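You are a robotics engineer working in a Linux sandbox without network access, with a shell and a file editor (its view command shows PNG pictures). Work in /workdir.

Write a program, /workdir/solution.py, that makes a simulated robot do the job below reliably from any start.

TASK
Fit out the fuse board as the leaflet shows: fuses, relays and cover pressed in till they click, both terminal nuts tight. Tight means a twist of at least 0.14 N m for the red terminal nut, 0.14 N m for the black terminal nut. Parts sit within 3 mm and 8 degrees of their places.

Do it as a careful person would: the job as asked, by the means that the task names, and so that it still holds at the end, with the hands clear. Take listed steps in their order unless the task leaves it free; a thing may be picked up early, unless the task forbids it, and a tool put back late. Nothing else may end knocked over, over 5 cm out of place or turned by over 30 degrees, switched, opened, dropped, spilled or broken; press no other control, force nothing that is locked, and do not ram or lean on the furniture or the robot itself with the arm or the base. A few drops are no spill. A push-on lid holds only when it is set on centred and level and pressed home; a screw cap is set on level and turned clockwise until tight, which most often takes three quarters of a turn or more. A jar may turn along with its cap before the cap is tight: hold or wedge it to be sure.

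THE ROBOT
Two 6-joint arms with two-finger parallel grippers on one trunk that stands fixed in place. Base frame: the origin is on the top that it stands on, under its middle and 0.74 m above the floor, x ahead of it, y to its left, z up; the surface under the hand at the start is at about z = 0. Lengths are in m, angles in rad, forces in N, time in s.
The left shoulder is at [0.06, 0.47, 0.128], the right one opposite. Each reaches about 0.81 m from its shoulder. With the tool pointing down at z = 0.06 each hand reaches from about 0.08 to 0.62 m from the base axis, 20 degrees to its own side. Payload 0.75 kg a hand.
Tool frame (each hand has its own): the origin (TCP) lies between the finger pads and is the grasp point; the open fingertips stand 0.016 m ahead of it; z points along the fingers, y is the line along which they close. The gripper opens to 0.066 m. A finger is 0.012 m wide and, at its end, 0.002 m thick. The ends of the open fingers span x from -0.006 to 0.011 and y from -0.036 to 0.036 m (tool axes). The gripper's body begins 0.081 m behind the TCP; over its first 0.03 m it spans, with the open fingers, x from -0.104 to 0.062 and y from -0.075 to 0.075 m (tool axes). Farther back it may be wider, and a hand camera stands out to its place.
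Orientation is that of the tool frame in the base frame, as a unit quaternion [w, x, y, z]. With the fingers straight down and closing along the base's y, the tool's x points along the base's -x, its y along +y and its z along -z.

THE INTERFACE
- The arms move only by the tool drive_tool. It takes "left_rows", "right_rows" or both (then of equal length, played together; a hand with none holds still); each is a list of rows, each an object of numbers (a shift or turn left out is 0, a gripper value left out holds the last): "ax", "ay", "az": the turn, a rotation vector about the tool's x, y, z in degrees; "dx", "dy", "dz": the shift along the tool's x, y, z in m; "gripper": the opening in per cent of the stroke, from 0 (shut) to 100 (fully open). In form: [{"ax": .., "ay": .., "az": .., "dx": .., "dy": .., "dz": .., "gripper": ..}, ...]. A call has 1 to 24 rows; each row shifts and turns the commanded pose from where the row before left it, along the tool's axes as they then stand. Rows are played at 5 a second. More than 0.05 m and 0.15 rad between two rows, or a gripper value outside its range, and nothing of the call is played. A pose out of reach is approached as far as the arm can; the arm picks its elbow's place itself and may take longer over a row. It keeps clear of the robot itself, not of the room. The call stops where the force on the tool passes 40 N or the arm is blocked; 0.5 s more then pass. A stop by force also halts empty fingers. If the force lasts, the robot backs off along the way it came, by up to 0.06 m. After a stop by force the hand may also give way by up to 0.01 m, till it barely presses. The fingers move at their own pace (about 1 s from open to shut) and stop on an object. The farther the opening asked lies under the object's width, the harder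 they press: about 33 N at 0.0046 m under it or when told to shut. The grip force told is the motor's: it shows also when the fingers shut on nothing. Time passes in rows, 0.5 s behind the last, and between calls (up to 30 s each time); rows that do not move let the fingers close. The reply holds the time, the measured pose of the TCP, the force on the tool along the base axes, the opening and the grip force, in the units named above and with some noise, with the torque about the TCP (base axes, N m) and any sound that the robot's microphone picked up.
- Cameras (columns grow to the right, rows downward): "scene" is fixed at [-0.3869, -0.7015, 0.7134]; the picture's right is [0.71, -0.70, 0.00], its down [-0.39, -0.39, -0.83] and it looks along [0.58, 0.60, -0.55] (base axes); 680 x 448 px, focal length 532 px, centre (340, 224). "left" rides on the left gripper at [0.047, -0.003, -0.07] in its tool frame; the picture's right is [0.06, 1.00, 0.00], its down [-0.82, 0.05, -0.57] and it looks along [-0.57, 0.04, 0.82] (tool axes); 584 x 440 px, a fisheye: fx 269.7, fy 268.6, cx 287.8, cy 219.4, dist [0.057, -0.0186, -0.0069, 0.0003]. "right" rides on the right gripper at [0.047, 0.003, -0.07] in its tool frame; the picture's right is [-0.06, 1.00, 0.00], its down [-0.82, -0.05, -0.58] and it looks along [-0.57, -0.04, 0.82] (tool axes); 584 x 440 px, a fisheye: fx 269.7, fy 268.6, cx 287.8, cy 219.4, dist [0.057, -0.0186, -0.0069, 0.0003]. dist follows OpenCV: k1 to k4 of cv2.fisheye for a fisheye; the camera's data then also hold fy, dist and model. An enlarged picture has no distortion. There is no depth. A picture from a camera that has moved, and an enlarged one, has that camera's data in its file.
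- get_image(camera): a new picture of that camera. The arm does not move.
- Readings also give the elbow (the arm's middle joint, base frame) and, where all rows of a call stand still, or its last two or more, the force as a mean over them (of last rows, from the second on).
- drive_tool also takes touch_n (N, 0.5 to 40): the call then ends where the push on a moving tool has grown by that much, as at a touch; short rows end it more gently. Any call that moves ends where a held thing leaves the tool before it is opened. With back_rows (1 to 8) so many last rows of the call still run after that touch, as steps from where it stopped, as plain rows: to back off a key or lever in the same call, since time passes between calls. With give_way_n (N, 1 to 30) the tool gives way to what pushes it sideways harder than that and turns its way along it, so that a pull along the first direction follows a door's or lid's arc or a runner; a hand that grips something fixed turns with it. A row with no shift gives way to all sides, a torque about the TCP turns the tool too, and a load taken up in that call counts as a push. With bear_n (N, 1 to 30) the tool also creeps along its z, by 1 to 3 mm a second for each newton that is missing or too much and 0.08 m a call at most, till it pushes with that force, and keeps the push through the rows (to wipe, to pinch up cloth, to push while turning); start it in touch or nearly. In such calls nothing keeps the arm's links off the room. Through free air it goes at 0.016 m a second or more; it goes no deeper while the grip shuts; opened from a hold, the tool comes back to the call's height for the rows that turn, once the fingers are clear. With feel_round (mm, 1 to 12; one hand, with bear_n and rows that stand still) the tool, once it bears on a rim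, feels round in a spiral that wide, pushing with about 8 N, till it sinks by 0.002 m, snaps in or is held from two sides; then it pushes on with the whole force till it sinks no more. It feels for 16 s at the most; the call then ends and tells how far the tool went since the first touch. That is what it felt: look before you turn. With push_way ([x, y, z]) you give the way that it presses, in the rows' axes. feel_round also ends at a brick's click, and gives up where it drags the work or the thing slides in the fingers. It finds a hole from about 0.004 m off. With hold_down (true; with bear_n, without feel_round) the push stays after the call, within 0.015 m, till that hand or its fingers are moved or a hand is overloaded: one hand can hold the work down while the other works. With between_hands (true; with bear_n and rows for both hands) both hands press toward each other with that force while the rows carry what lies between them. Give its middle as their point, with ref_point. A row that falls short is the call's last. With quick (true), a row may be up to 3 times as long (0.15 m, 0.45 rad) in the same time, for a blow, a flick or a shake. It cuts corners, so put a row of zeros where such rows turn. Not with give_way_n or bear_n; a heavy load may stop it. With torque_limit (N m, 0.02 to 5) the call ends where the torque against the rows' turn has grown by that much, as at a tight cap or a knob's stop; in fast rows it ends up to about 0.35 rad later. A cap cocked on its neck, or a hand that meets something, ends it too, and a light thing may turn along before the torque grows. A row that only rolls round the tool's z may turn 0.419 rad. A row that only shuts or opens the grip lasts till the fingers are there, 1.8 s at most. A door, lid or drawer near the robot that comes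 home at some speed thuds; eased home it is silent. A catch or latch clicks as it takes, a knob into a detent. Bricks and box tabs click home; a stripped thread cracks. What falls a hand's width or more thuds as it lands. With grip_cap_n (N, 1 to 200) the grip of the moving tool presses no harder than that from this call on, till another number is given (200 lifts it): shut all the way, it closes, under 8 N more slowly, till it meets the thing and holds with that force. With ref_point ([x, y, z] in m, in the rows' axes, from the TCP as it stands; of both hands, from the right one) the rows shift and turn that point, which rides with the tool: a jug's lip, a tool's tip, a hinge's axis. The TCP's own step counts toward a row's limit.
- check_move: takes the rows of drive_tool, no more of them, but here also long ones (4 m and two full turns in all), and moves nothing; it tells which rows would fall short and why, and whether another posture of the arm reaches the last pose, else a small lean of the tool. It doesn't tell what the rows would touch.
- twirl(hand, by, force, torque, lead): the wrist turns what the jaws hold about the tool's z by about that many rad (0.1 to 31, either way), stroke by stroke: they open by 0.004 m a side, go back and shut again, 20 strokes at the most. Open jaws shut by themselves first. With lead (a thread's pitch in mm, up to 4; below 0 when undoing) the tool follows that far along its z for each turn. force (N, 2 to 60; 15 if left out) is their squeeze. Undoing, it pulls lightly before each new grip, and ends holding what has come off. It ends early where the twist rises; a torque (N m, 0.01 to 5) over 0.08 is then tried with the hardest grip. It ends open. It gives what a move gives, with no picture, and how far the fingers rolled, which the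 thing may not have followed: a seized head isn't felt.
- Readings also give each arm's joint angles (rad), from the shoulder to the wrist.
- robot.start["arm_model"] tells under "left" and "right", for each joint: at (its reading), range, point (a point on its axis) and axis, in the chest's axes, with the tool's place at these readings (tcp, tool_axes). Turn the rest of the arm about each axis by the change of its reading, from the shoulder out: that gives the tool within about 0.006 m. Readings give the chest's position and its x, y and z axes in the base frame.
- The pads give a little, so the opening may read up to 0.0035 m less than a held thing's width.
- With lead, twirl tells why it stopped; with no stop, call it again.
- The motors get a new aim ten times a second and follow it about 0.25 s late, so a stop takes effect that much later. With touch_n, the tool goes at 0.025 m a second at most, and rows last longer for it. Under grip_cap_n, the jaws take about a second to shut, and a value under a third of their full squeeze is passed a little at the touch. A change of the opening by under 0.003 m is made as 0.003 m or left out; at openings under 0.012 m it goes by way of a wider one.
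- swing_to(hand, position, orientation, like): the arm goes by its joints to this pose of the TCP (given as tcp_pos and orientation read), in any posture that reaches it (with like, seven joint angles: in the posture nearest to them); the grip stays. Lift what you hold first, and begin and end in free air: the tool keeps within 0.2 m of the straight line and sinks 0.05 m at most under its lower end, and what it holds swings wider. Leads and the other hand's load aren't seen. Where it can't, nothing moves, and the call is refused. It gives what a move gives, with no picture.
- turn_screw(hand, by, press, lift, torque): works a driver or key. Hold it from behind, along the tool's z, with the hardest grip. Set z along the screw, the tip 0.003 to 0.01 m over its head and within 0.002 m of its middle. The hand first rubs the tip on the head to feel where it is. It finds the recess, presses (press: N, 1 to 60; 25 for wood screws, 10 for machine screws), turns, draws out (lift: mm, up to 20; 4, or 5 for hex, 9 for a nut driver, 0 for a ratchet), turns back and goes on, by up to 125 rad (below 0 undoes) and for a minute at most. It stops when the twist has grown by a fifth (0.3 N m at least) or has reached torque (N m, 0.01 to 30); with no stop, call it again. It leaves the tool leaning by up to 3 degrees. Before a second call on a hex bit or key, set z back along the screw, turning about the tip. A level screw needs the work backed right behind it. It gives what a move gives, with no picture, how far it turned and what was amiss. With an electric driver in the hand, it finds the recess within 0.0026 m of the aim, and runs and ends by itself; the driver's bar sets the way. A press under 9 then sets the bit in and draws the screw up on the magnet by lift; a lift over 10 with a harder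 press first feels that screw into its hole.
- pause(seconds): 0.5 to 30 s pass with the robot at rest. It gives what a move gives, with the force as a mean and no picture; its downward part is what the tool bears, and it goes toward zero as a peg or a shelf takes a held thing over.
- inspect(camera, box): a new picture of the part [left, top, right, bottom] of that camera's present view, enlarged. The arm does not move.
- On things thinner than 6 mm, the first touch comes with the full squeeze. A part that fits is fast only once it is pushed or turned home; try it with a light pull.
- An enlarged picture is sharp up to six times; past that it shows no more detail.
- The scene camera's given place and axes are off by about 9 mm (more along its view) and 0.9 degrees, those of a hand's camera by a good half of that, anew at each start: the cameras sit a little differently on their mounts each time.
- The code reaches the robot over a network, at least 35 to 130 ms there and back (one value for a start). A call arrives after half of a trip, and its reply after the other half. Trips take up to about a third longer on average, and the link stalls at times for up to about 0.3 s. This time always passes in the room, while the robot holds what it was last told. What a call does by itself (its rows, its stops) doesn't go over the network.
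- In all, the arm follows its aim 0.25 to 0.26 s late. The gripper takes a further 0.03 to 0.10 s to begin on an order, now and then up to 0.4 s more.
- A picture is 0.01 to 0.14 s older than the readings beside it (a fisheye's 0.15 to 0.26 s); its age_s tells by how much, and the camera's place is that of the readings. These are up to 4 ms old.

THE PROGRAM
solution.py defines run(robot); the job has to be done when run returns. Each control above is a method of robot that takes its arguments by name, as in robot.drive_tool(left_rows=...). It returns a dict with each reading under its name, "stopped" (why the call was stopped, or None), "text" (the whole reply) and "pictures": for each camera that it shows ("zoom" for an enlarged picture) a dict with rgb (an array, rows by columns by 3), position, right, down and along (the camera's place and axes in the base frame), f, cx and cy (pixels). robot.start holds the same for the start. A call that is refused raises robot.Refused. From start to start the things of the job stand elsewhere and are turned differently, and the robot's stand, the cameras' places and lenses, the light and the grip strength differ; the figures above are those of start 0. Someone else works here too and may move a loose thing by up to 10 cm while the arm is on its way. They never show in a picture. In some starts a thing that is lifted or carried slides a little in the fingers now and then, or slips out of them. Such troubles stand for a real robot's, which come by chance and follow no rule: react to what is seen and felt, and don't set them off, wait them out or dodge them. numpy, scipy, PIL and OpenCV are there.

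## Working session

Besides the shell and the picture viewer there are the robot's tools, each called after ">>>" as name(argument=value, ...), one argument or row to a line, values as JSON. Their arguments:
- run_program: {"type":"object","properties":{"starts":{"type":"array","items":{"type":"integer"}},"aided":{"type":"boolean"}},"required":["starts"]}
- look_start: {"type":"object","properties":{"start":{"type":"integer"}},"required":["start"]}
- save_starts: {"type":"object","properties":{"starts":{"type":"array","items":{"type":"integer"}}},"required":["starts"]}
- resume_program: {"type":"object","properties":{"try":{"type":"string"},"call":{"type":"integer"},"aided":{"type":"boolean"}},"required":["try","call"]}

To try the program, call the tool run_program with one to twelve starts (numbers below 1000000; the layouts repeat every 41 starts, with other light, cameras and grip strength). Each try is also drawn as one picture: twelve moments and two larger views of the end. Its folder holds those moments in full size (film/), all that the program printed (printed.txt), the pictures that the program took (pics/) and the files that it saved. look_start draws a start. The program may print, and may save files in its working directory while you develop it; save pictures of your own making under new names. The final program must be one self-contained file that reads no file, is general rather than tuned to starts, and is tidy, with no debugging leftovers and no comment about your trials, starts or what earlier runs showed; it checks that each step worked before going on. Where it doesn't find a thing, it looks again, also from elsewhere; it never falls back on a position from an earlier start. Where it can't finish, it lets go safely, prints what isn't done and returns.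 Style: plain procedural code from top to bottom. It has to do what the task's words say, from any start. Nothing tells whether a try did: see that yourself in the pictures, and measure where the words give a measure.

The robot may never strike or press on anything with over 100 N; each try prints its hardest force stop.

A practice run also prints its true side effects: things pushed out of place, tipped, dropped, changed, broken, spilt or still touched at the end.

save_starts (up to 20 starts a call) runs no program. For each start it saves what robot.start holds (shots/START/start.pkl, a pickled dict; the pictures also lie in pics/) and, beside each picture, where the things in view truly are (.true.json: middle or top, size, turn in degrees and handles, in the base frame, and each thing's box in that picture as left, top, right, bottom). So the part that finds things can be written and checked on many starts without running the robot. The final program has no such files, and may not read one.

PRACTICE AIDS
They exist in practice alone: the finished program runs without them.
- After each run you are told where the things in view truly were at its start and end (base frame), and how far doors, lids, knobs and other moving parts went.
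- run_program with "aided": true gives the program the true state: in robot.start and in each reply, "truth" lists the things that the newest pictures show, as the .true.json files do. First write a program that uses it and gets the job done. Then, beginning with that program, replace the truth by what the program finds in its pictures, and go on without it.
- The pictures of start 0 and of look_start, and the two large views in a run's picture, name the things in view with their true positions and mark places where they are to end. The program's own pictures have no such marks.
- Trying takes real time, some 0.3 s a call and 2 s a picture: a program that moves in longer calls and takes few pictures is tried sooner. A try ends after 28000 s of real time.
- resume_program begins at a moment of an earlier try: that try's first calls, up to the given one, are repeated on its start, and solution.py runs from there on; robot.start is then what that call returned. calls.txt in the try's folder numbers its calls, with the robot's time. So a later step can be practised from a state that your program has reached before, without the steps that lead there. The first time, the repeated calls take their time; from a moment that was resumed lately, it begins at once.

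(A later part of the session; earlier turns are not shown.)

```bash
cd /workdir/src; cat p6_parts.py
```

```text
# ---------------------------------------------------------------- finding the parts

HUES = {"red": 2, "orange": 23, "yellow": 49, "green": 131, "blue": -138, "cream": 47, "black": 0, "clear": -165}
DIRECTIONS = circle(0, 0, 1)


def balanced(job, view):
    """A view's picture in shares of the bare table's colour."""
    pixels = np.stack(grid(*[np.arange(0, size, 5.0) for size in view.grey.shape[::-1]]), -1)
    x, y, _ = carry(inverse(job.board), point_at_height(view, pixels, 0)).T
    bare = ((sample(view.free, pixels) > 0.9) & (np.abs(x + 0.05) < 0.55) & (np.abs(y + 0.05) < 0.3)
            & ((np.abs(x + 0.1) > 0.27) | (np.abs(y) > 0.085)))
    colours = sample(view.rgb, pixels[bare] if bare.sum() > 100 else pixels)
    return (view.rgb / np.median(colours[colours.sum(1) >= np.median(colours.sum(1))], 0)).astype(np.float32)


def chroma(image, colour):
    """Each pixel's colour as a complex number that is real for the given hue, and its brightness."""
    red, green, blue = np.moveaxis(blur(image, 0.9 if colour in ("cream", "clear") else 0.5), -1, 0)
    return (red - (green + blue) / 2 + 0.866j * (green - blue)) * np.exp(-1j * HUES[colour] * DEG), (red + green + blue) / 3


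def outline_image(view, colour):
    """A picture that rises from a part of this colour toward its surroundings."""
    tint, level = chroma(view.balanced, colour)
    if colour == "black":
        return 2 * level
    own = tint.real - np.minimum(np.abs(tint.imag), np.maximum(tint.real, 0)) * (colour != "clear")
    return (own * {"green": -2.4, "cream": -6, "clear": -12}.get(colour, -1.5)).astype(np.float32)


def likeness(image, colour):
    """How strongly each pixel shows a colour, and which pixels count as having it."""
    tint, level = chroma(image, colour)
    level = np.maximum(level, 0.12)
    tint /= level + 0.1
    along, aside = tint.real.astype(np.float32), np.abs(tint.imag)
    if colour == "black":
        shade = -np.log(level)
        sharp = np.hypot(*np.gradient(blur(shade, 0.6))) > 0.1
        return shade, (level < 0.55) & (np.abs(tint) < 0.13) & grown(sharp, 1)
    if colour == "cream":
        return 5 * along, (along > 0.06) & (aside < 0.6 * along) & (level > 0.35) & ~grown(np.abs(tint) > 0.3, 3)
    return along, (along > 0.3) & (aside < (0.5 if colour in ("green", "blue") else 0.2) * along)


def paint_solid(mask, view, pose, solid, value, grow):
    """Paint a box as the fisheye bends it."""
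    x, y, z = np.linspace(*solid, 2 if length(solid[1] - solid[0]) < 0.06 else 7).T
    for x_span in zip(x, x[1:]):
        for y_span in zip(y, y[1:]):
            corners = carry(inverse(view.pose) @ pose, np.stack(grid(x_span, y_span, z[[0, -1]]), -1))
            if (unit(corners)[:, 2] > 0.2).all():
                paint_hull(mask, project(view.lens, corners), value, grow)


def open_pixels(job, view, colour):
    """Where a part of this colour can be told from the fingers and the fixed things."""
    free, (sheet, _) = view.free.copy(), job.fixtures["leaflet"]
    solids = {"black": BOARD_SOLIDS[:3] + HOUSINGS, "clear": BOARD_SOLIDS[:2], "cream": RACK_SOLIDS + BOARD_SOLIDS[-4:]}.get(colour, BOARD_SOLIDS[-4:])
    for solid in solids:
        paint_solid(free, view, job.board, solid, 0, 2)
    for pose in np.concatenate([foot_plates(arm) for arm in job.arms]) if colour == "black" else ():
        paint_solid(free, view, pose, FOOT_PLATE, 0, 1)
    if job.leaflet_found:
        paint_solid(free, view, sheet, LEAFLET_FACE, 0, 0)
    return free


def blobs_in(job, view, colour):
    """Patches of a colour that are about as large as a part, with their extents in all directions."""
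    strength, mask = likeness(view.balanced, colour)
    free = open_pixels(job, view, colour)
    mask = ~grown(~grown(mask & (free > 0), 2), 2) if colour == "black" else grown(~grown(~grown(mask & (free > 0), 1), 2), 1)
    blobs = []
    for contour in cv2.findContours(mask.astype(np.uint8), cv2.RETR_EXTERNAL, cv2.CHAIN_APPROX_SIMPLE)[0]:
        hull, (left, top, width, height) = cv2.convexHull(contour), cv2.boundingRect(contour)
        spot = point_at_height(view, [left + (width - 1) / 2, top + (height - 1) / 2], 0.012)
        scale = length(spot - view.pose[:3, 3]) / view.lens.focal[0]
        if cv2.contourArea(hull) * scale ** 2 < 120 * MM ** 2 or max(width, height) * scale > 0.07 or scale > 2.3 * MM:
            continue
        corner = np.maximum([left - 6, top - 6], 0)
        crop = np.s_[corner[1]:top + height + 6, corner[0]:left + width + 6]
        values, usable = strength[crop], free[crop] > 0
        own = cv2.fillConvexPoly(np.zeros(values.shape, np.uint8), hull - corner, 1) > 0
        ring = grown(own, 4) & ~grown(own, 2) & usable
        inside, outside = np.median(values[own]), np.median(values[ring]) if ring.any() else np.inf
        if inside - outside < 0.22:
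            continue
        fine = blur(cv2.resize(values, None, fx=3, fy=3), 2)
        brink = (np.hypot(*np.gradient(fine)) > 0.03 * (inside - outside)) & (cv2.Laplacian(fine, -1) < 0)
        brink &= np.kron(grown(own, 1) & usable, np.ones((3, 3), bool)) & (fine > 0.3 * inside + 0.7 * outside)
        if brink.sum() < 30:
            continue
        outline = (np.argwhere(brink)[:, ::-1] - 1) / 3 + corner
        reach = outline @ DIRECTIONS.T
        whole = sample(free, outline[reach.argmax(0)] + 2 * DIRECTIONS) > 0.99
        blobs.append(Record(view=view, extents=reach.max(0) + 0.2, whole=whole,
                            scale=scale, spot=spot, ray=unit(spot - view.pose[:3, 3])))
    return blobs


def meeting_point(blobs):
    """The point nearest to the blobs' lines of sight; one line alone meets the usual height of a part."""
    across = [np.eye(3) - np.outer(blob.ray, blob.ray) for blob in blobs]
    level = np.diag([0, 0, 0.003])
    return np.linalg.solve(sum(across) + level, sum(a @ blob.spot for a, blob in zip(across, blobs)) + level @ blobs[0].spot)


def group_blobs(blobs):
    """Sets of blobs from different views that show the same thing, the best attested first."""
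    groups = []
    while True:
        best = []
        for index, first in enumerate(blobs):
            for second in blobs[index + 1:]:
                if second.view is not first.view and length(second.spot - first.spot) < 0.06:
                    point = meeting_point([first, second])
                    near = {id(b.view): b for b in blobs if length(np.cross(b.ray, point - b.spot)) < 4 * MM + 2.5 * b.scale}
                    if -0.006 < point[2] < 0.055 and len(near) > len(best):
                        best = list(near.values())
        if len(best) < 2:
            return groups
        groups.append(best)
        blobs = [blob for blob in blobs if not any(blob is taken for taken in best)]


def outline_misfit(kind, blobs, poses):
    """Move each pose to where the blobs put it; return the poses and how badly their outlines then fit, in mm."""
    poses = poses.copy()
    for _ in range(2):
        normal, pull, misfit = np.eye(3) * 3000, 0, 0
        for blob in blobs:
            ways = DIRECTIONS[blob.whole]
            gap = blob.extents[blob.whole] - (pixels_of(blob.view, carry(poses, kind.hull)) @ ways.T).max(1)
            gap -= kind.model.rounding / blob.scale
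            move = gap @ ways @ inverse(ways.T @ ways + 0.1 * np.eye(2))
            misfit += np.minimum(np.abs(gap - move @ ways.T), 5).sum(1)
            middle = poses[:, :3, 3].mean(0)
            slopes = (pixels_of(blob.view, middle + 1e-5 * np.eye(3)) - pixels_of(blob.view, middle[None])) / 1e-5 @ ways.T
            normal, pull = normal + slopes @ slopes.T, pull + gap @ slopes.T
        poses[:, :3, 3] += pull @ inverse(normal)
    return poses, misfit / max(sum(blob.whole.sum() * MM / blob.scale for blob in blobs), 1)


def rest_poses(kind, yaws):
    """The ways a kind lies on the table, about the middle of its body."""
    return spin(Z, np.array(yaws) * DEG) @ shift(z=-kind.rest[2, 3]) @ kind.rest


def distance_from_others(job, colour, points):
    things = [*job.fixtures.values(), *((part.pose, part.kind.solids) for part in job.parts
                                        if part.pose is not None and part.colour != colour)]
    return gaps(points[None], 0, [obstacle(pose, solid) for pose, solids in things for solid in solids], -1)[0]


def laid_flat(kind, pose):
    """The nearest pose in which a part lies on the table on one of its faces."""
    up = pose[2, :3]
    face = up * (np.abs(up) == np.abs(up).max())
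    pose = pose @ from_twist(np.r_[unit(np.cross(face, up)) * np.arccos(min(length(face), 1)), 0, 0, 0])
    return shift(z=-carry(pose, kind.skin)[:, 2].min()) @ pose


def fit_outlines(job, kind, blobs, in_the_open):
    """The pose of the body that best explains some blobs, and its misfit in mm. Lying at rest is preferred."""
    middle = shift(*meeting_point(blobs))
    poses, misfits = outline_misfit(kind, blobs, middle @ rest_poses(kind, np.arange(0, 180, 180 if kind is NUT else 2)))
    resting = poses[misfits.argmin()]
    misfit = misfits.min() + max(abs(resting[2, 3] - kind.rest[2, 3]) / MM - 3, 0) / 8
    if resting[2, 3] - kind.rest[2, 3] < (3 if kind is FUSE else 5) * MM:
        resting[2, 3] += 0.75 * (kind.rest[2, 3] - resting[2, 3])
    lenience = 0.12 if kind is FUSE and not in_the_open else 0.6
    if misfit < 0.15 + lenience:
        return resting, misfit
    turns = from_twist(np.c_[Rotation.random(1500, job.random).as_rotvec(), np.zeros((1500, 3))])
    poses, misfits = outline_misfit(kind, blobs, np.concatenate([middle @ turns, resting[None]]))
    for spread in (8, 4, 2, 1):
        best = poses[np.argsort(misfits)[:8]]
        twists = job.random.normal(0, np.r_[[spread * DEG] * 3, 0, 0, 0], (240, 6))
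        poses, misfits = outline_misfit(kind, blobs, np.concatenate([best, np.repeat(best, 30, 0) @ from_twist(twists)]))
    return (poses[misfits.argmin()], misfits.min() + lenience) if misfits.min() + lenience < misfit else (resting, misfit)


def leg_evidence(kind, pose, blobs):
    """Whether the views show (above 0) or deny the edges of a part's blades or pins in this pose."""
    rises = [np.zeros(20)]
    for blob in blobs:
        view, shown = blob.view, outline_misfit(kind, [blob], pose[None])[0][0]
        beside = view.free.copy()
        paint_hull(beside, pixels_of(view, carry(shown, box_corners(kind.solids[0]))), 0, 2)
        edges = visible_edges(kind.legs, shown, view, beside)
        if len(edges.pixels):
            across, along = edges.across[:, None], edges.across[:, None, ::-1] * [1, -1]
            line = edges.pixels[:, None] + np.arange(-3, 3.1)[:, None] * across
            profiles = [sample(view.balanced, line + k * along) for k in (-1.5, 0, 1.5)]
            steps = length(sum(profiles)[:, 2:] - sum(profiles)[:, :-2]) / 3
            sharpness = steps.max(1) - steps.min(1) - 0.5 * length(profiles[0] - profiles[2]).mean(1)
            rises.append(np.clip(sharpness, 0, 0.25) - 0.045)
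    return np.concatenate(rises).mean()


def choose_end(job, kind, pose, blobs):
    """Turn a fitted body so that its legs are where the views and the ground allow. Also tells how sure that is."""
    poses = pose @ kind.ends
    ground = [obstacle(job.board, solid) for solid in job.fixtures["board"][1]]
    room = gaps(carry(poses, kind.skin), 0, ground) / MM
    scores = np.array([leg_evidence(kind, pose, blobs) for pose in poses]) - 0.02 * np.maximum(np.abs(room) - 4, 0)
    if kind is not FUSE:
        scores += 0.1 * poses[:, 2, 2]
    return poses[scores.argmax()], np.diff(np.sort(scores))[-1]


def identify(job, colour, blobs):
    """Which kind of part a group of blobs shows and how it lies, or None. What leans on nothing must lie flat."""
    kinds = {kind.name: kind for named, kind, _ in STEPS if named == colour}.values()
    in_the_open = distance_from_others(job, colour, meeting_point(blobs)[None]) > 0.026
    (pose, misfit), kind = min(((fit_outlines(job, kind, blobs, in_the_open), kind) for kind in kinds), key=lambda fit: fit[0][1])
    if misfit > (2.0 if colour in ("black", "cream") else 3.5):
        return None
    pose, sureness = choose_end(job, kind, pose, blobs)
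    pose = shift(z=max(-carry(pose, kind.skin)[:, 2].min() - 0.5 * MM, 0)) @ pose
    edges = carry(pose, np.vstack([kind.model.edges, kind.legs.edges])[:, :3])
    flat = in_the_open or distance_from_others(job, colour, edges) > 0.005
    return Record(kind=kind, pose=laid_flat(kind, pose) if flat else pose, flat=flat, misfit=misfit,
                  sureness=sureness, scale=sorted(blob.scale for blob in blobs)[1])


def cached_blobs(job, view, colour):
    if colour not in view.blobs:
        view.blobs[colour] = blobs_in(job, view, colour)
    return view.blobs[colour]


def points_at(blob, part):
    return part.pose is not None and length(np.cross(blob.ray, part.pose[:3, 3] - blob.spot)) < 0.014


def in_plain_sight(job, view, part):
    eye, middle = view.pose[:3, 3], part.pose[:3, 3]
    pixels = pixels_of(view, carry(part.pose, part.kind.hull))
    return length(eye - middle) < 0.25 and sample(open_pixels(job, view, part.colour), pixels).mean() > 0.6


def update_parts(job, views):
    """Bring the places of the loose parts up to date with some views. A part that has gone loses its place."""
    for colour in list(HUES)[:-1]:
        parts = [part for part in job.parts if part.colour == colour]
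        loose = [part for part in parts if not part.fitted]
        blobs = [blob for view in views for blob in cached_blobs(job, view, colour)] if loose else []
        blobs = [blob for blob in blobs if not any(part.fitted and points_at(blob, part) for part in parts)]
        finds = [find for find in (identify(job, colour, group) for group in group_blobs(blobs)) if find]
        for part in loose:
            if part.pose is not None:
                same = [find for find in finds if length(find.pose[:3, 3] - part.pose[:3, 3]) < 0.018]
                finds = [find for find in finds if not any(find is other for other in same)]
                if same and same[0].scale < max(part.scale, 0.9 * MM):
                    part.pose = None
                    finds.append(Record(**{**vars(same[0]), "misfit": 0}))
                elif not same and in_plain_sight(job, views[-1], part) and not any(
                        points_at(blob, part) for blob in cached_blobs(job, views[-1], colour)):
                    part.pose = None
        for find in sorted(finds, key=lambda find: find.misfit):
            for part in loose:
                if part.pose is None and part.kind is find.kind:
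                    part.pose, part.flat, part.sureness, part.scale = find.pose, find.flat, find.sureness, find.scale
                    part.seen_from = views[-1].pose
                    break
    cover = job.parts[-1]
    if cover.pose is None or length(views[-1].target - cover.pose[:3, 3]) < 0.03:
        find_cover(job, cover, views)


def find_cover(job, cover, views):
    """Find the clear cover by its tint, and measure it by its outline."""
    shots = [(view, outline_image(view, "clear"), open_pixels(job, view, "clear")) for view in views]
    tints = [np.clip(-image, -0.3, 0.6) * free * (view.balanced[..., 1] > 0.45) for view, image, free in shots]
    score, place = best_rectangle(table_map(views, tints, 0.03), (0.207, 0.127), np.arange(0, 180, 3) * DEG, (0, 0.65, -0.62, 0.62))
    fit = fit_edges(COVER.model, on_table(*place) @ COVER.rest, shots, [12, 8, 5, 4, 3, 2, 2], np.r_[0.003, 0.003, 0.1, 0.02, 0.02, 0.002], 0.06)
    if score > 0.25 and fit.matched > 150 and fit.share > 0.4:
        cover.pose, cover.sureness, cover.seen_from = fit.pose, 1.0, views[-1].pose
    else:
        cover.pose = None


def search(job, wanted, views, centre=None):
    """Look over the table, the least seen places first, until the wanted parts have been found."""
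    spots = np.stack(grid(np.arange(-0.04, 0.62, 0.03), np.arange(-0.52, 0.6, 0.03), [0.01]), -1)
    worth = (gaps(spots[:, None], 0, obstacles_for(job, job.arms[0], planning=True)) > 0).astype(float)
    if centre is not None:
        worth *= 1 + 20 * (length(spots - centre) < 0.12)
    nearness = np.exp(-(length(spots[:, None] - spots) / 0.11) ** 2)
    views = list(views)
    for _ in range(26):
        if views:
            update_parts(job, views)
        if all(part.pose is not None for part in wanted):
            return
        seen = sum((sample(view.free, pixels_of(view, spots)) * (length(spots - view.pose[:3, 3]) < 0.5) for view in views), 0)
        target = spots[(nearness @ (worth * 0.45 ** seen) * (worth > 0)).argmax()]
        worth *= 1 - 0.7 * np.exp(-(length(spots - target) / 0.06) ** 2)
        near = [view for view in views if length(view.target - target) < 0.1]
        view = look_at(job, target, 0.32, [10, 25], near, 0.03)
        views += [view] if view else []


def look_at(job, target, distance, slants, unlike, room, arm=None):
    """Glance at a point with the given or else the nearer arm, or with the other if that one cannot."""
    for arm in sorted(job.arms, key=lambda other: (other is not arm, -other.side * (target[1] + 0.04))):
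        view = glance(job, arm, target, distance, slants, unlike, room)
        if view:
            return view
    return None


def examine(job, part):
    """Look closely at a part from different sides until it is clear how it lies."""
    views, target = [], part.pose[:3, 3]
    for _ in range(5):
        view = look_at(job, target, 0.26 if part.kind is COVER else 0.16, [12, 27, 42], views[-2:], 0.01, views[0].arm if views else None)
        views += [view] if view else []
        if len(views) > 1:
            update_parts(job, views[-3:])
            if part.pose is None:
                return search(job, [part], views[-2:], target)
            if part.seen_from is views[-1].pose and part.sureness > 0.05 and length(part.pose[:3, 3] - target) < 0.04:
                return
            target = part.pose[:3, 3]
```

```bash
cd /workdir/src; cat p7_plan.py p9_job.py
```

```text
# ---------------------------------------------------------------- planning a grip
# A grip is the tool's pose in the part's frame.

PAD_END = np.array([4.5, 0, 16.3]) * MM
PAD_POINTS = PAD_END + np.stack(grid(np.linspace(-4, 4, 5), [0], -np.arange(1, 22, 2)), -1) * MM
PAD_PLACES = np.stack(grid(np.arange(-10.5, 10.6, 1.5), [0], np.arange(-10, 12.1, 1)), -1) * MM
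APPROACH = 0.035


def grip_turns(across, leans):
    """Turns of the tool: about the part's z, and then leaning (camera upward at positive angles)."""
    across, leans = grid(np.array(across) * DEG, np.array(leans) * DEG)
    return spin(Z, across) @ spin(Y, np.pi + leans)


def fitting_turns(kind):
    """The turns of the tool with which a kind is put on the board, and what each costs."""
    across = np.array({NUT.name: np.arange(0, 360, 30), COVER.name: [0, 180]}.get(kind.name, np.arange(0, 360, 90)))
    leans = np.array({FUSE.name: [-10, 0, 10, 20, 28, *range(36, 52, 3)], NUT.name: [0]}.get(kind.name, [-20, -10, 0, 10, 20, 30, 40, 48]))
    turned, leant = grid(across, leans)
    costs = 0.04 * np.abs(leant - 3) if kind is not FUSE else 0.1 * np.maximum(leant - 42, 0) + 1.5 * (turned % 180 == 90)
    return grip_turns(across, leans), costs


def jaw_span(kind, grip):
    """The line in a part on which the fingers close, and where on it the pads meet the part."""
    way = grip[:3, 1] if kind is NUT else np.round(grip[:3, 1])
    if way[2] and kind is FUSE:
        return way, np.sort(kind.skin @ way)[[0, -1]]
    return way, np.array([-1, 1]) * (kind.half[0] if kind is NUT else np.abs(way) @ kind.half)


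def held_width(kind, grip):
    return np.ptp(jaw_span(kind, grip)[1])


def posture_cost(joints):
    return 0.15 / np.maximum(joint_room(joints), 1e-3)


def firm_grips(kind, turn):
    """The grips with one turn of the tool at which both pads bear on the part, and their costs."""
    way, span = jaw_span(kind, turn)
    grips = shift(*way * span.mean()) @ turn @ shift(*(PAD_PLACES - PAD_END).T)
    counts = []
    for end in span:
        pads = carry(grips, PAD_POINTS + [0, end - span.mean(), 0]) - end * way
        touching = (np.abs(pads) < kind.half - 0.7 * MM).all(2)
        if kind is FUSE and end * way[2] < 0:
            on_blade = touching & (np.abs(np.abs(pads[..., 1]) - BLADE_Y * MM) < 4 * MM)
            counts += [2 * (on_blade & (side * pads[..., 0] > 0)).sum(1) for side in (-1, 1)]
        counts.append(touching.sum(1))
    count = np.min(counts, 0)
    middle = (pads * touching[..., None]).sum(1) / np.maximum(counts[-1], 1)[:, None]
    costs = 40 / np.maximum(count, 1) + length(0.8 * grips[:, :2, 3] if kind is NUT else 0.3 * middle[:, :2]) / MM
    return grips[count >= 7], costs[count >= 7]


def best_grip(kind, turn, start, goal, obstacles, worth):
    """The best grip for one turn of the tool, if any costs less than it is worth; with the room for the fingers in mm."""
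    grips, costs = firm_grips(kind, turn)
    best, width = Record(cost=worth, grip=None), held_width(kind, turn)
    for spare, extra in ((0.012, 0), (0.006, 1)):
        closing = np.vstack([finger_spheres(width + gap)[:160] for gap in (0, spare)])
        at_start, at_goal = np.vstack([closing, finger_spheres(width + spare) - [0, 0, 0.012, 0]]), finger_spheres(width + 0.005)
        lowest = np.minimum(*(carry(pose @ grips, closing[:, :3])[..., 2].min(1) for pose in (start, goal)))
        order = np.argsort(costs)
        for some in np.array_split(order[lowest[order] > 1.1 * MM], 6):
            if len(some) and costs[some[0]] + extra < best.cost:
                room = gaps(carry(start @ grips[some], at_start[:, :3]), at_start[:, 3], obstacles, -1) / MM
                later = gaps(carry(goal @ grips[some], at_goal[:, :3]), at_goal[:, 3], obstacles, -1) / MM
                tightness = 0.8 * np.maximum(4 - room, 0) + 2 * np.maximum(2 - room, 0) + 0.8 * np.maximum(4 - later, 0)
                total = np.where((room > -0.5) & (later > 1.5), costs[some] + extra + tightness, np.inf)
                if total.min() < best.cost:
                    best = Record(cost=total.min(), grip=grips[some[total.argmin()]], opening=width + spare, room=room[total.argmin()])
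    return best


def failures_like(part, tools):
    """How often the fingers have failed to get a part from about these poses of the tool."""
    return sum((tools[:, :3, 2] @ failed[:3, 2] > 0.96) & (np.abs(tools[:, :3, 1] @ failed[:3, 1]) > 0.96)
               & (length(tools[:, :3, 3] - failed[:3, 3]) < 0.03) for failed in part.failed_grips)


def cramp(arm, route):
    """The cost of postures that bring the hand near the arm's own foot; infinite if the robot won't go there."""
    return next((cost for cost, slack in ((0, 1), (4, 0), (8, -0.5)) if allowed(arm, [arm.rest, *route + slack * ELBOW_SLACK])), np.inf)


def plan_move(job, part, start, goals, turns, turn_costs):
    """The best arm, grip and goal for taking a part from one pose to one of some others, or None."""
    kind, options = part.kind, []
    for arm in job.arms:
        at_start = solve_joints(arm, start @ turns @ shift(z=-0.012))
        for goal in goals:
            at_goal = solve_joints(arm, goal @ turns @ shift(z=-0.012))
            costs = turn_costs + posture_cost(at_start) + posture_cost(at_goal) + 0.1 * effort(at_start, at_goal)
            costs += 2 * np.maximum((start @ turns)[:, 2, 2] + 0.75, 0) + 2 * np.maximum((goal @ turns)[:, 2, 2] + 0.75, 0)
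            usable = (costs < 12) & ((start @ turns)[:, 2, 2] < -0.4) & ((goal @ turns)[:, 2, 2] < -0.4)
            costs += 4 * failures_like(part, start @ turns)
            options += [(costs[index], arm, goal, turns[index]) for index in np.flatnonzero(usable)]
    around = {arm.name: obstacles_for(job, arm, part, planning=True) for arm in job.arms}
    best = Record(cost=np.inf)
    for cost, arm, goal, turn in sorted(options, key=lambda option: option[0]):
        if cost + (1.7 if kind is NUT else 1.2) > best.cost:
            break
        obstacles = around[arm.name] + [obstacle(pose, leg) for pose in (start, goal) for leg in kind.solids[1:] if kind is COVER]
        plan = best_grip(kind, turn, start, goal, obstacles, best.cost - cost)
        if plan.grip is not None:
            pick, place = start @ plan.grip, goal @ plan.grip
            joints = solve_joints(arm, np.array([pick, pick @ shift(z=-APPROACH), shift(z=0.04) @ pick, place, shift(z=0.05) @ place]))
            room = clearance(arm, joints, plan.opening, obstacles, fingers=False)
            if joint_room(joints).min() > 0.03 and (room > [0.005, 0.005, 0.005, 0.014, 0.014]).all():
                plan.cost += cost + cramp(arm, joints[[1, 0, 2]]) + cramp(arm, joints[[4, 3]])
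                if plan.cost < best.cost:
                    best = Record(**vars(plan), arm=arm, part=part, turn=turn, start=start, goal=goal)
    return best if np.isfinite(best.cost) else None


def seats(job, part):
    return job.board @ shift(*np.array(part.seat) * MM) @ spin(Z, np.arange(0, 360, 30 if part.kind is NUT else 180) * DEG)


def plan_fitting(job, part, start):
    return plan_move(job, part, start, seats(job, part), *fitting_turns(part.kind))


def free_places(job, part, rest):
    """Poses on the table, turned all ways, with room for the part and the fingers."""
    spots = np.stack(grid(np.arange(0.1, 0.52, 0.025), np.arange(-0.45, 0.46, 0.025), [0.045]), -1)
    radius = length(carry(rest, part.kind.skin)[:, :2]).max() + (0.005 if part.kind is COVER else 0.035)
    ring = np.c_[np.vstack([circle(0, 0, radius), circle(0, 0, radius / 2, 8)]), np.full(32, -0.04)]
    spots = spots[gaps(spots[:, None] + ring, 0, obstacles_for(job, job.arms[0], part, planning=True), -1) > 0]
    return (shift(*spots.T[:2])[:, None] @ spin(Z, np.arange(0, 360, 30) * DEG) @ rest).reshape(-1, 4, 4)


def plan_lifts(job, part, rolls):
    """The ways to lift a part, with the fingers square to it or rolled sideways; a fuse also from head to blade tip."""
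    turns = grip_turns(np.arange(0, 360, 30 if part.kind is NUT else 90), np.arange(-180, 180, 10))
    if part.kind is FUSE:
        turns = np.concatenate([turns, spin(X, 90 * DEG) @ grip_turns([0, 180], np.arange(-180, 180, 10))])
    turns = (turns[:, None] @ spin(X, np.array(rolls) * DEG)).reshape(-1, 4, 4)
    plans = (plan_move(job, part, part.pose, [shift(z=0.05) @ part.pose], turn[None], 0)
             for turn in turns[(part.pose @ turns)[:, 2, 2] < -0.4])
    return [plan for plan in plans if plan]


def plan_placing(job, part, rest, lifts):
    """A move that leaves a part in some attitude on a free place; if at rest, on one from which it can be fitted."""
    kind, (turns, costs) = part.kind, fitting_turns(part.kind)
    places = free_places(job, part, rest)
    ease = np.full(len(places), 50.0)
    for arm in job.arms:
        at_seat = np.min([posture_cost(solve_joints(arm, seat @ turns)) for seat in seats(job, part)], 0)
        tools = (places @ inverse(rest) @ kind.rest)[:, None] @ turns
        ease = np.minimum(ease, (posture_cost(solve_joints(arm, tools)) + at_seat + costs + 50 * (tools[..., 2, 2] > -0.6)).min(1))
    ease += 3 * length(places[:, :3, 3] - part.pose[:3, 3]) + job.random.uniform(0, 0.6, len(places))
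    ease += 8 * np.maximum(np.abs(places[:, 1, 3]) - 0.3, 0)
    plans = []
    for place in places[np.argsort(ease)[:40]] if lifts else ():
        plan = plan_move(job, part, part.pose, place @ spin(Z, np.arange(2) * np.pi), np.array([lift.turn for lift in lifts]), 0)
        onward = plan and (plan_fitting(job, part, place) if rest is kind.rest else plan)
        plans += [(plan.cost + 2 * onward.cost, plan)] if onward else []
        if len(plans) == 4:
            break
    return min(plans, key=lambda rated: rated[0])[1] if plans else None


def plan_setting_down(job, part):
    """A move that brings a part nearer to being fitted: to rest, on its side, or just out of a tight place as it lies."""
    lifts = plan_lifts(job, part, [0])
    for rest in part.kind.rests:
        plan = plan_placing(job, part, rest, [lift for lift in lifts if lift.cost < 7])
        if plan:
            return plan
    lifts = sorted(lifts + plan_lifts(job, part, [] if part.kind is NUT else [-15, 15]), key=lambda lift: lift.cost)
    drop = max(carry(part.pose, part.kind.skin)[:, 2].min() - 0.003, 0)
    return plan_placing(job, part, shift(*-part.pose[:2, 3], -drop) @ part.pose, lifts[:5])


# ---------------------------------------------------------------- the job

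def name_of(part):
    return f"the {part.colour} {part.kind.name}"


def fit_part(job, part):
    locate(job, part)
    if stands_in_seat(job, part) and press_with_fingertips(job, part):
        part.pose, part.fitted = seats(job, part)[0], True
        return
    plan = fetch(job, part)
    part.fitted = put_in(job, plan.arm, plan.goal)
    if part.kind is NUT:
        screw_down(plan.arm, plan.goal)
        part.fitted = True
    let_go(plan.arm)
    part.pose = plan.goal
    if not (part.fitted or press_with_fingertips(job, part)):
        raise Setback("it does not click in")
    part.fitted = True


def unlatched(job):
    """How many of the parts that had clicked in have been heard to come out again."""
    return sum(part.fitted and part.kind is not NUT for part in job.parts) - latched(job.arms[0])


def check_fitted(job, near):
    """Go over the parts that had clicked in, the nearest first, until the one that has come loose is found."""
    for part in sorted(job.parts, key=lambda part: length(part.pose[:3, 3] - near) if part.fitted else 0):
        if part.fitted and part.kind is not NUT and unlatched(job) > 0:
            part.fitted = False
            try:
                if part.kind is FUSE:
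                    examine(job, part)
            finally:
                part.fitted = part.pose is not None and stands_in_seat(job, part)
            if part.fitted:
                press_with_fingertips(job, part)


def free_hands(job):
    """After a setback: put a held part back where it was taken, note a lost one, and lift the hands clear."""
    for arm in job.arms:
        part, tool = arm.held, tool_pose(arm)
        try:
            if holds(arm):
                if tool[2, 3] < 0.1:
                    creep(arm, shift(z=0.03) @ tool)
                set_down(job, arm, arm.plan.start)
            elif part is not None:
                part.pose, part.last_place, arm.held = None, tool[:3, 3] * [1, 1, 0], None
                set_fingers(arm, arm.plan.opening)
                glide(arm, shift(z=0.03) @ tool)
        except Setback as setback:
            print(f"Could not put {name_of(part)} back: {setback}.")


def persist(job, what, step, tries):
    """Do a step, and try again after a setback. Tells whether it worked."""
    while tries > 0:
        tries -= 1
        try:
            if not any(arm.held for arm in job.arms):
                step()
                return True
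        except (Setback, job.robot.Refused, ValueError) as setback:
            print(f"Setback with {what}: {setback}.")
            tries -= 4 * isinstance(setback, Lost)
        free_hands(job)
    return False


def make_job(robot):
    sounds = []
    parts = [Record(colour=colour, kind=kind, seat=seat, pose=None, last_place=None, fitted=False, scale=1, sureness=0,
                    flat=True, seen_from=None, failed_grips=[]) for colour, kind, seat in STEPS]
    return Record(robot=robot, arms=[make_arm(robot, "left", 1, sounds), make_arm(robot, "right", -1, sounds)], parts=parts,
                  sightings=[], board_place=np.zeros(3), leaflet_found=False, random=np.random.default_rng(0))


def run(robot):
    job = make_job(robot)
    going = persist(job, "the first look round", lambda: search(job, job.parts, survey(job)), 3)
    for _ in range(len(job.parts) + 4):
        part = next((part for part in job.parts if not part.fitted), None)
        if not going or part is None:
            break
        going = (persist(job, name_of(part), lambda: part.fitted or fit_part(job, part), 10)
                 and persist(job, "a loose part", lambda: check_fitted(job, part.pose[:3, 3]), 2))
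    for arm in job.arms:
        persist(job, f"the {arm.name} arm's way back", lambda: travel(job, arm, arm.rest), 3)
    undone = [name_of(part) for part in job.parts if not part.fitted] + ["a part that has come loose"] * (unlatched(job) > 0)
    print(f"Not done: {', '.join(undone)}." if undone else "The fuse board is fitted out.")
```

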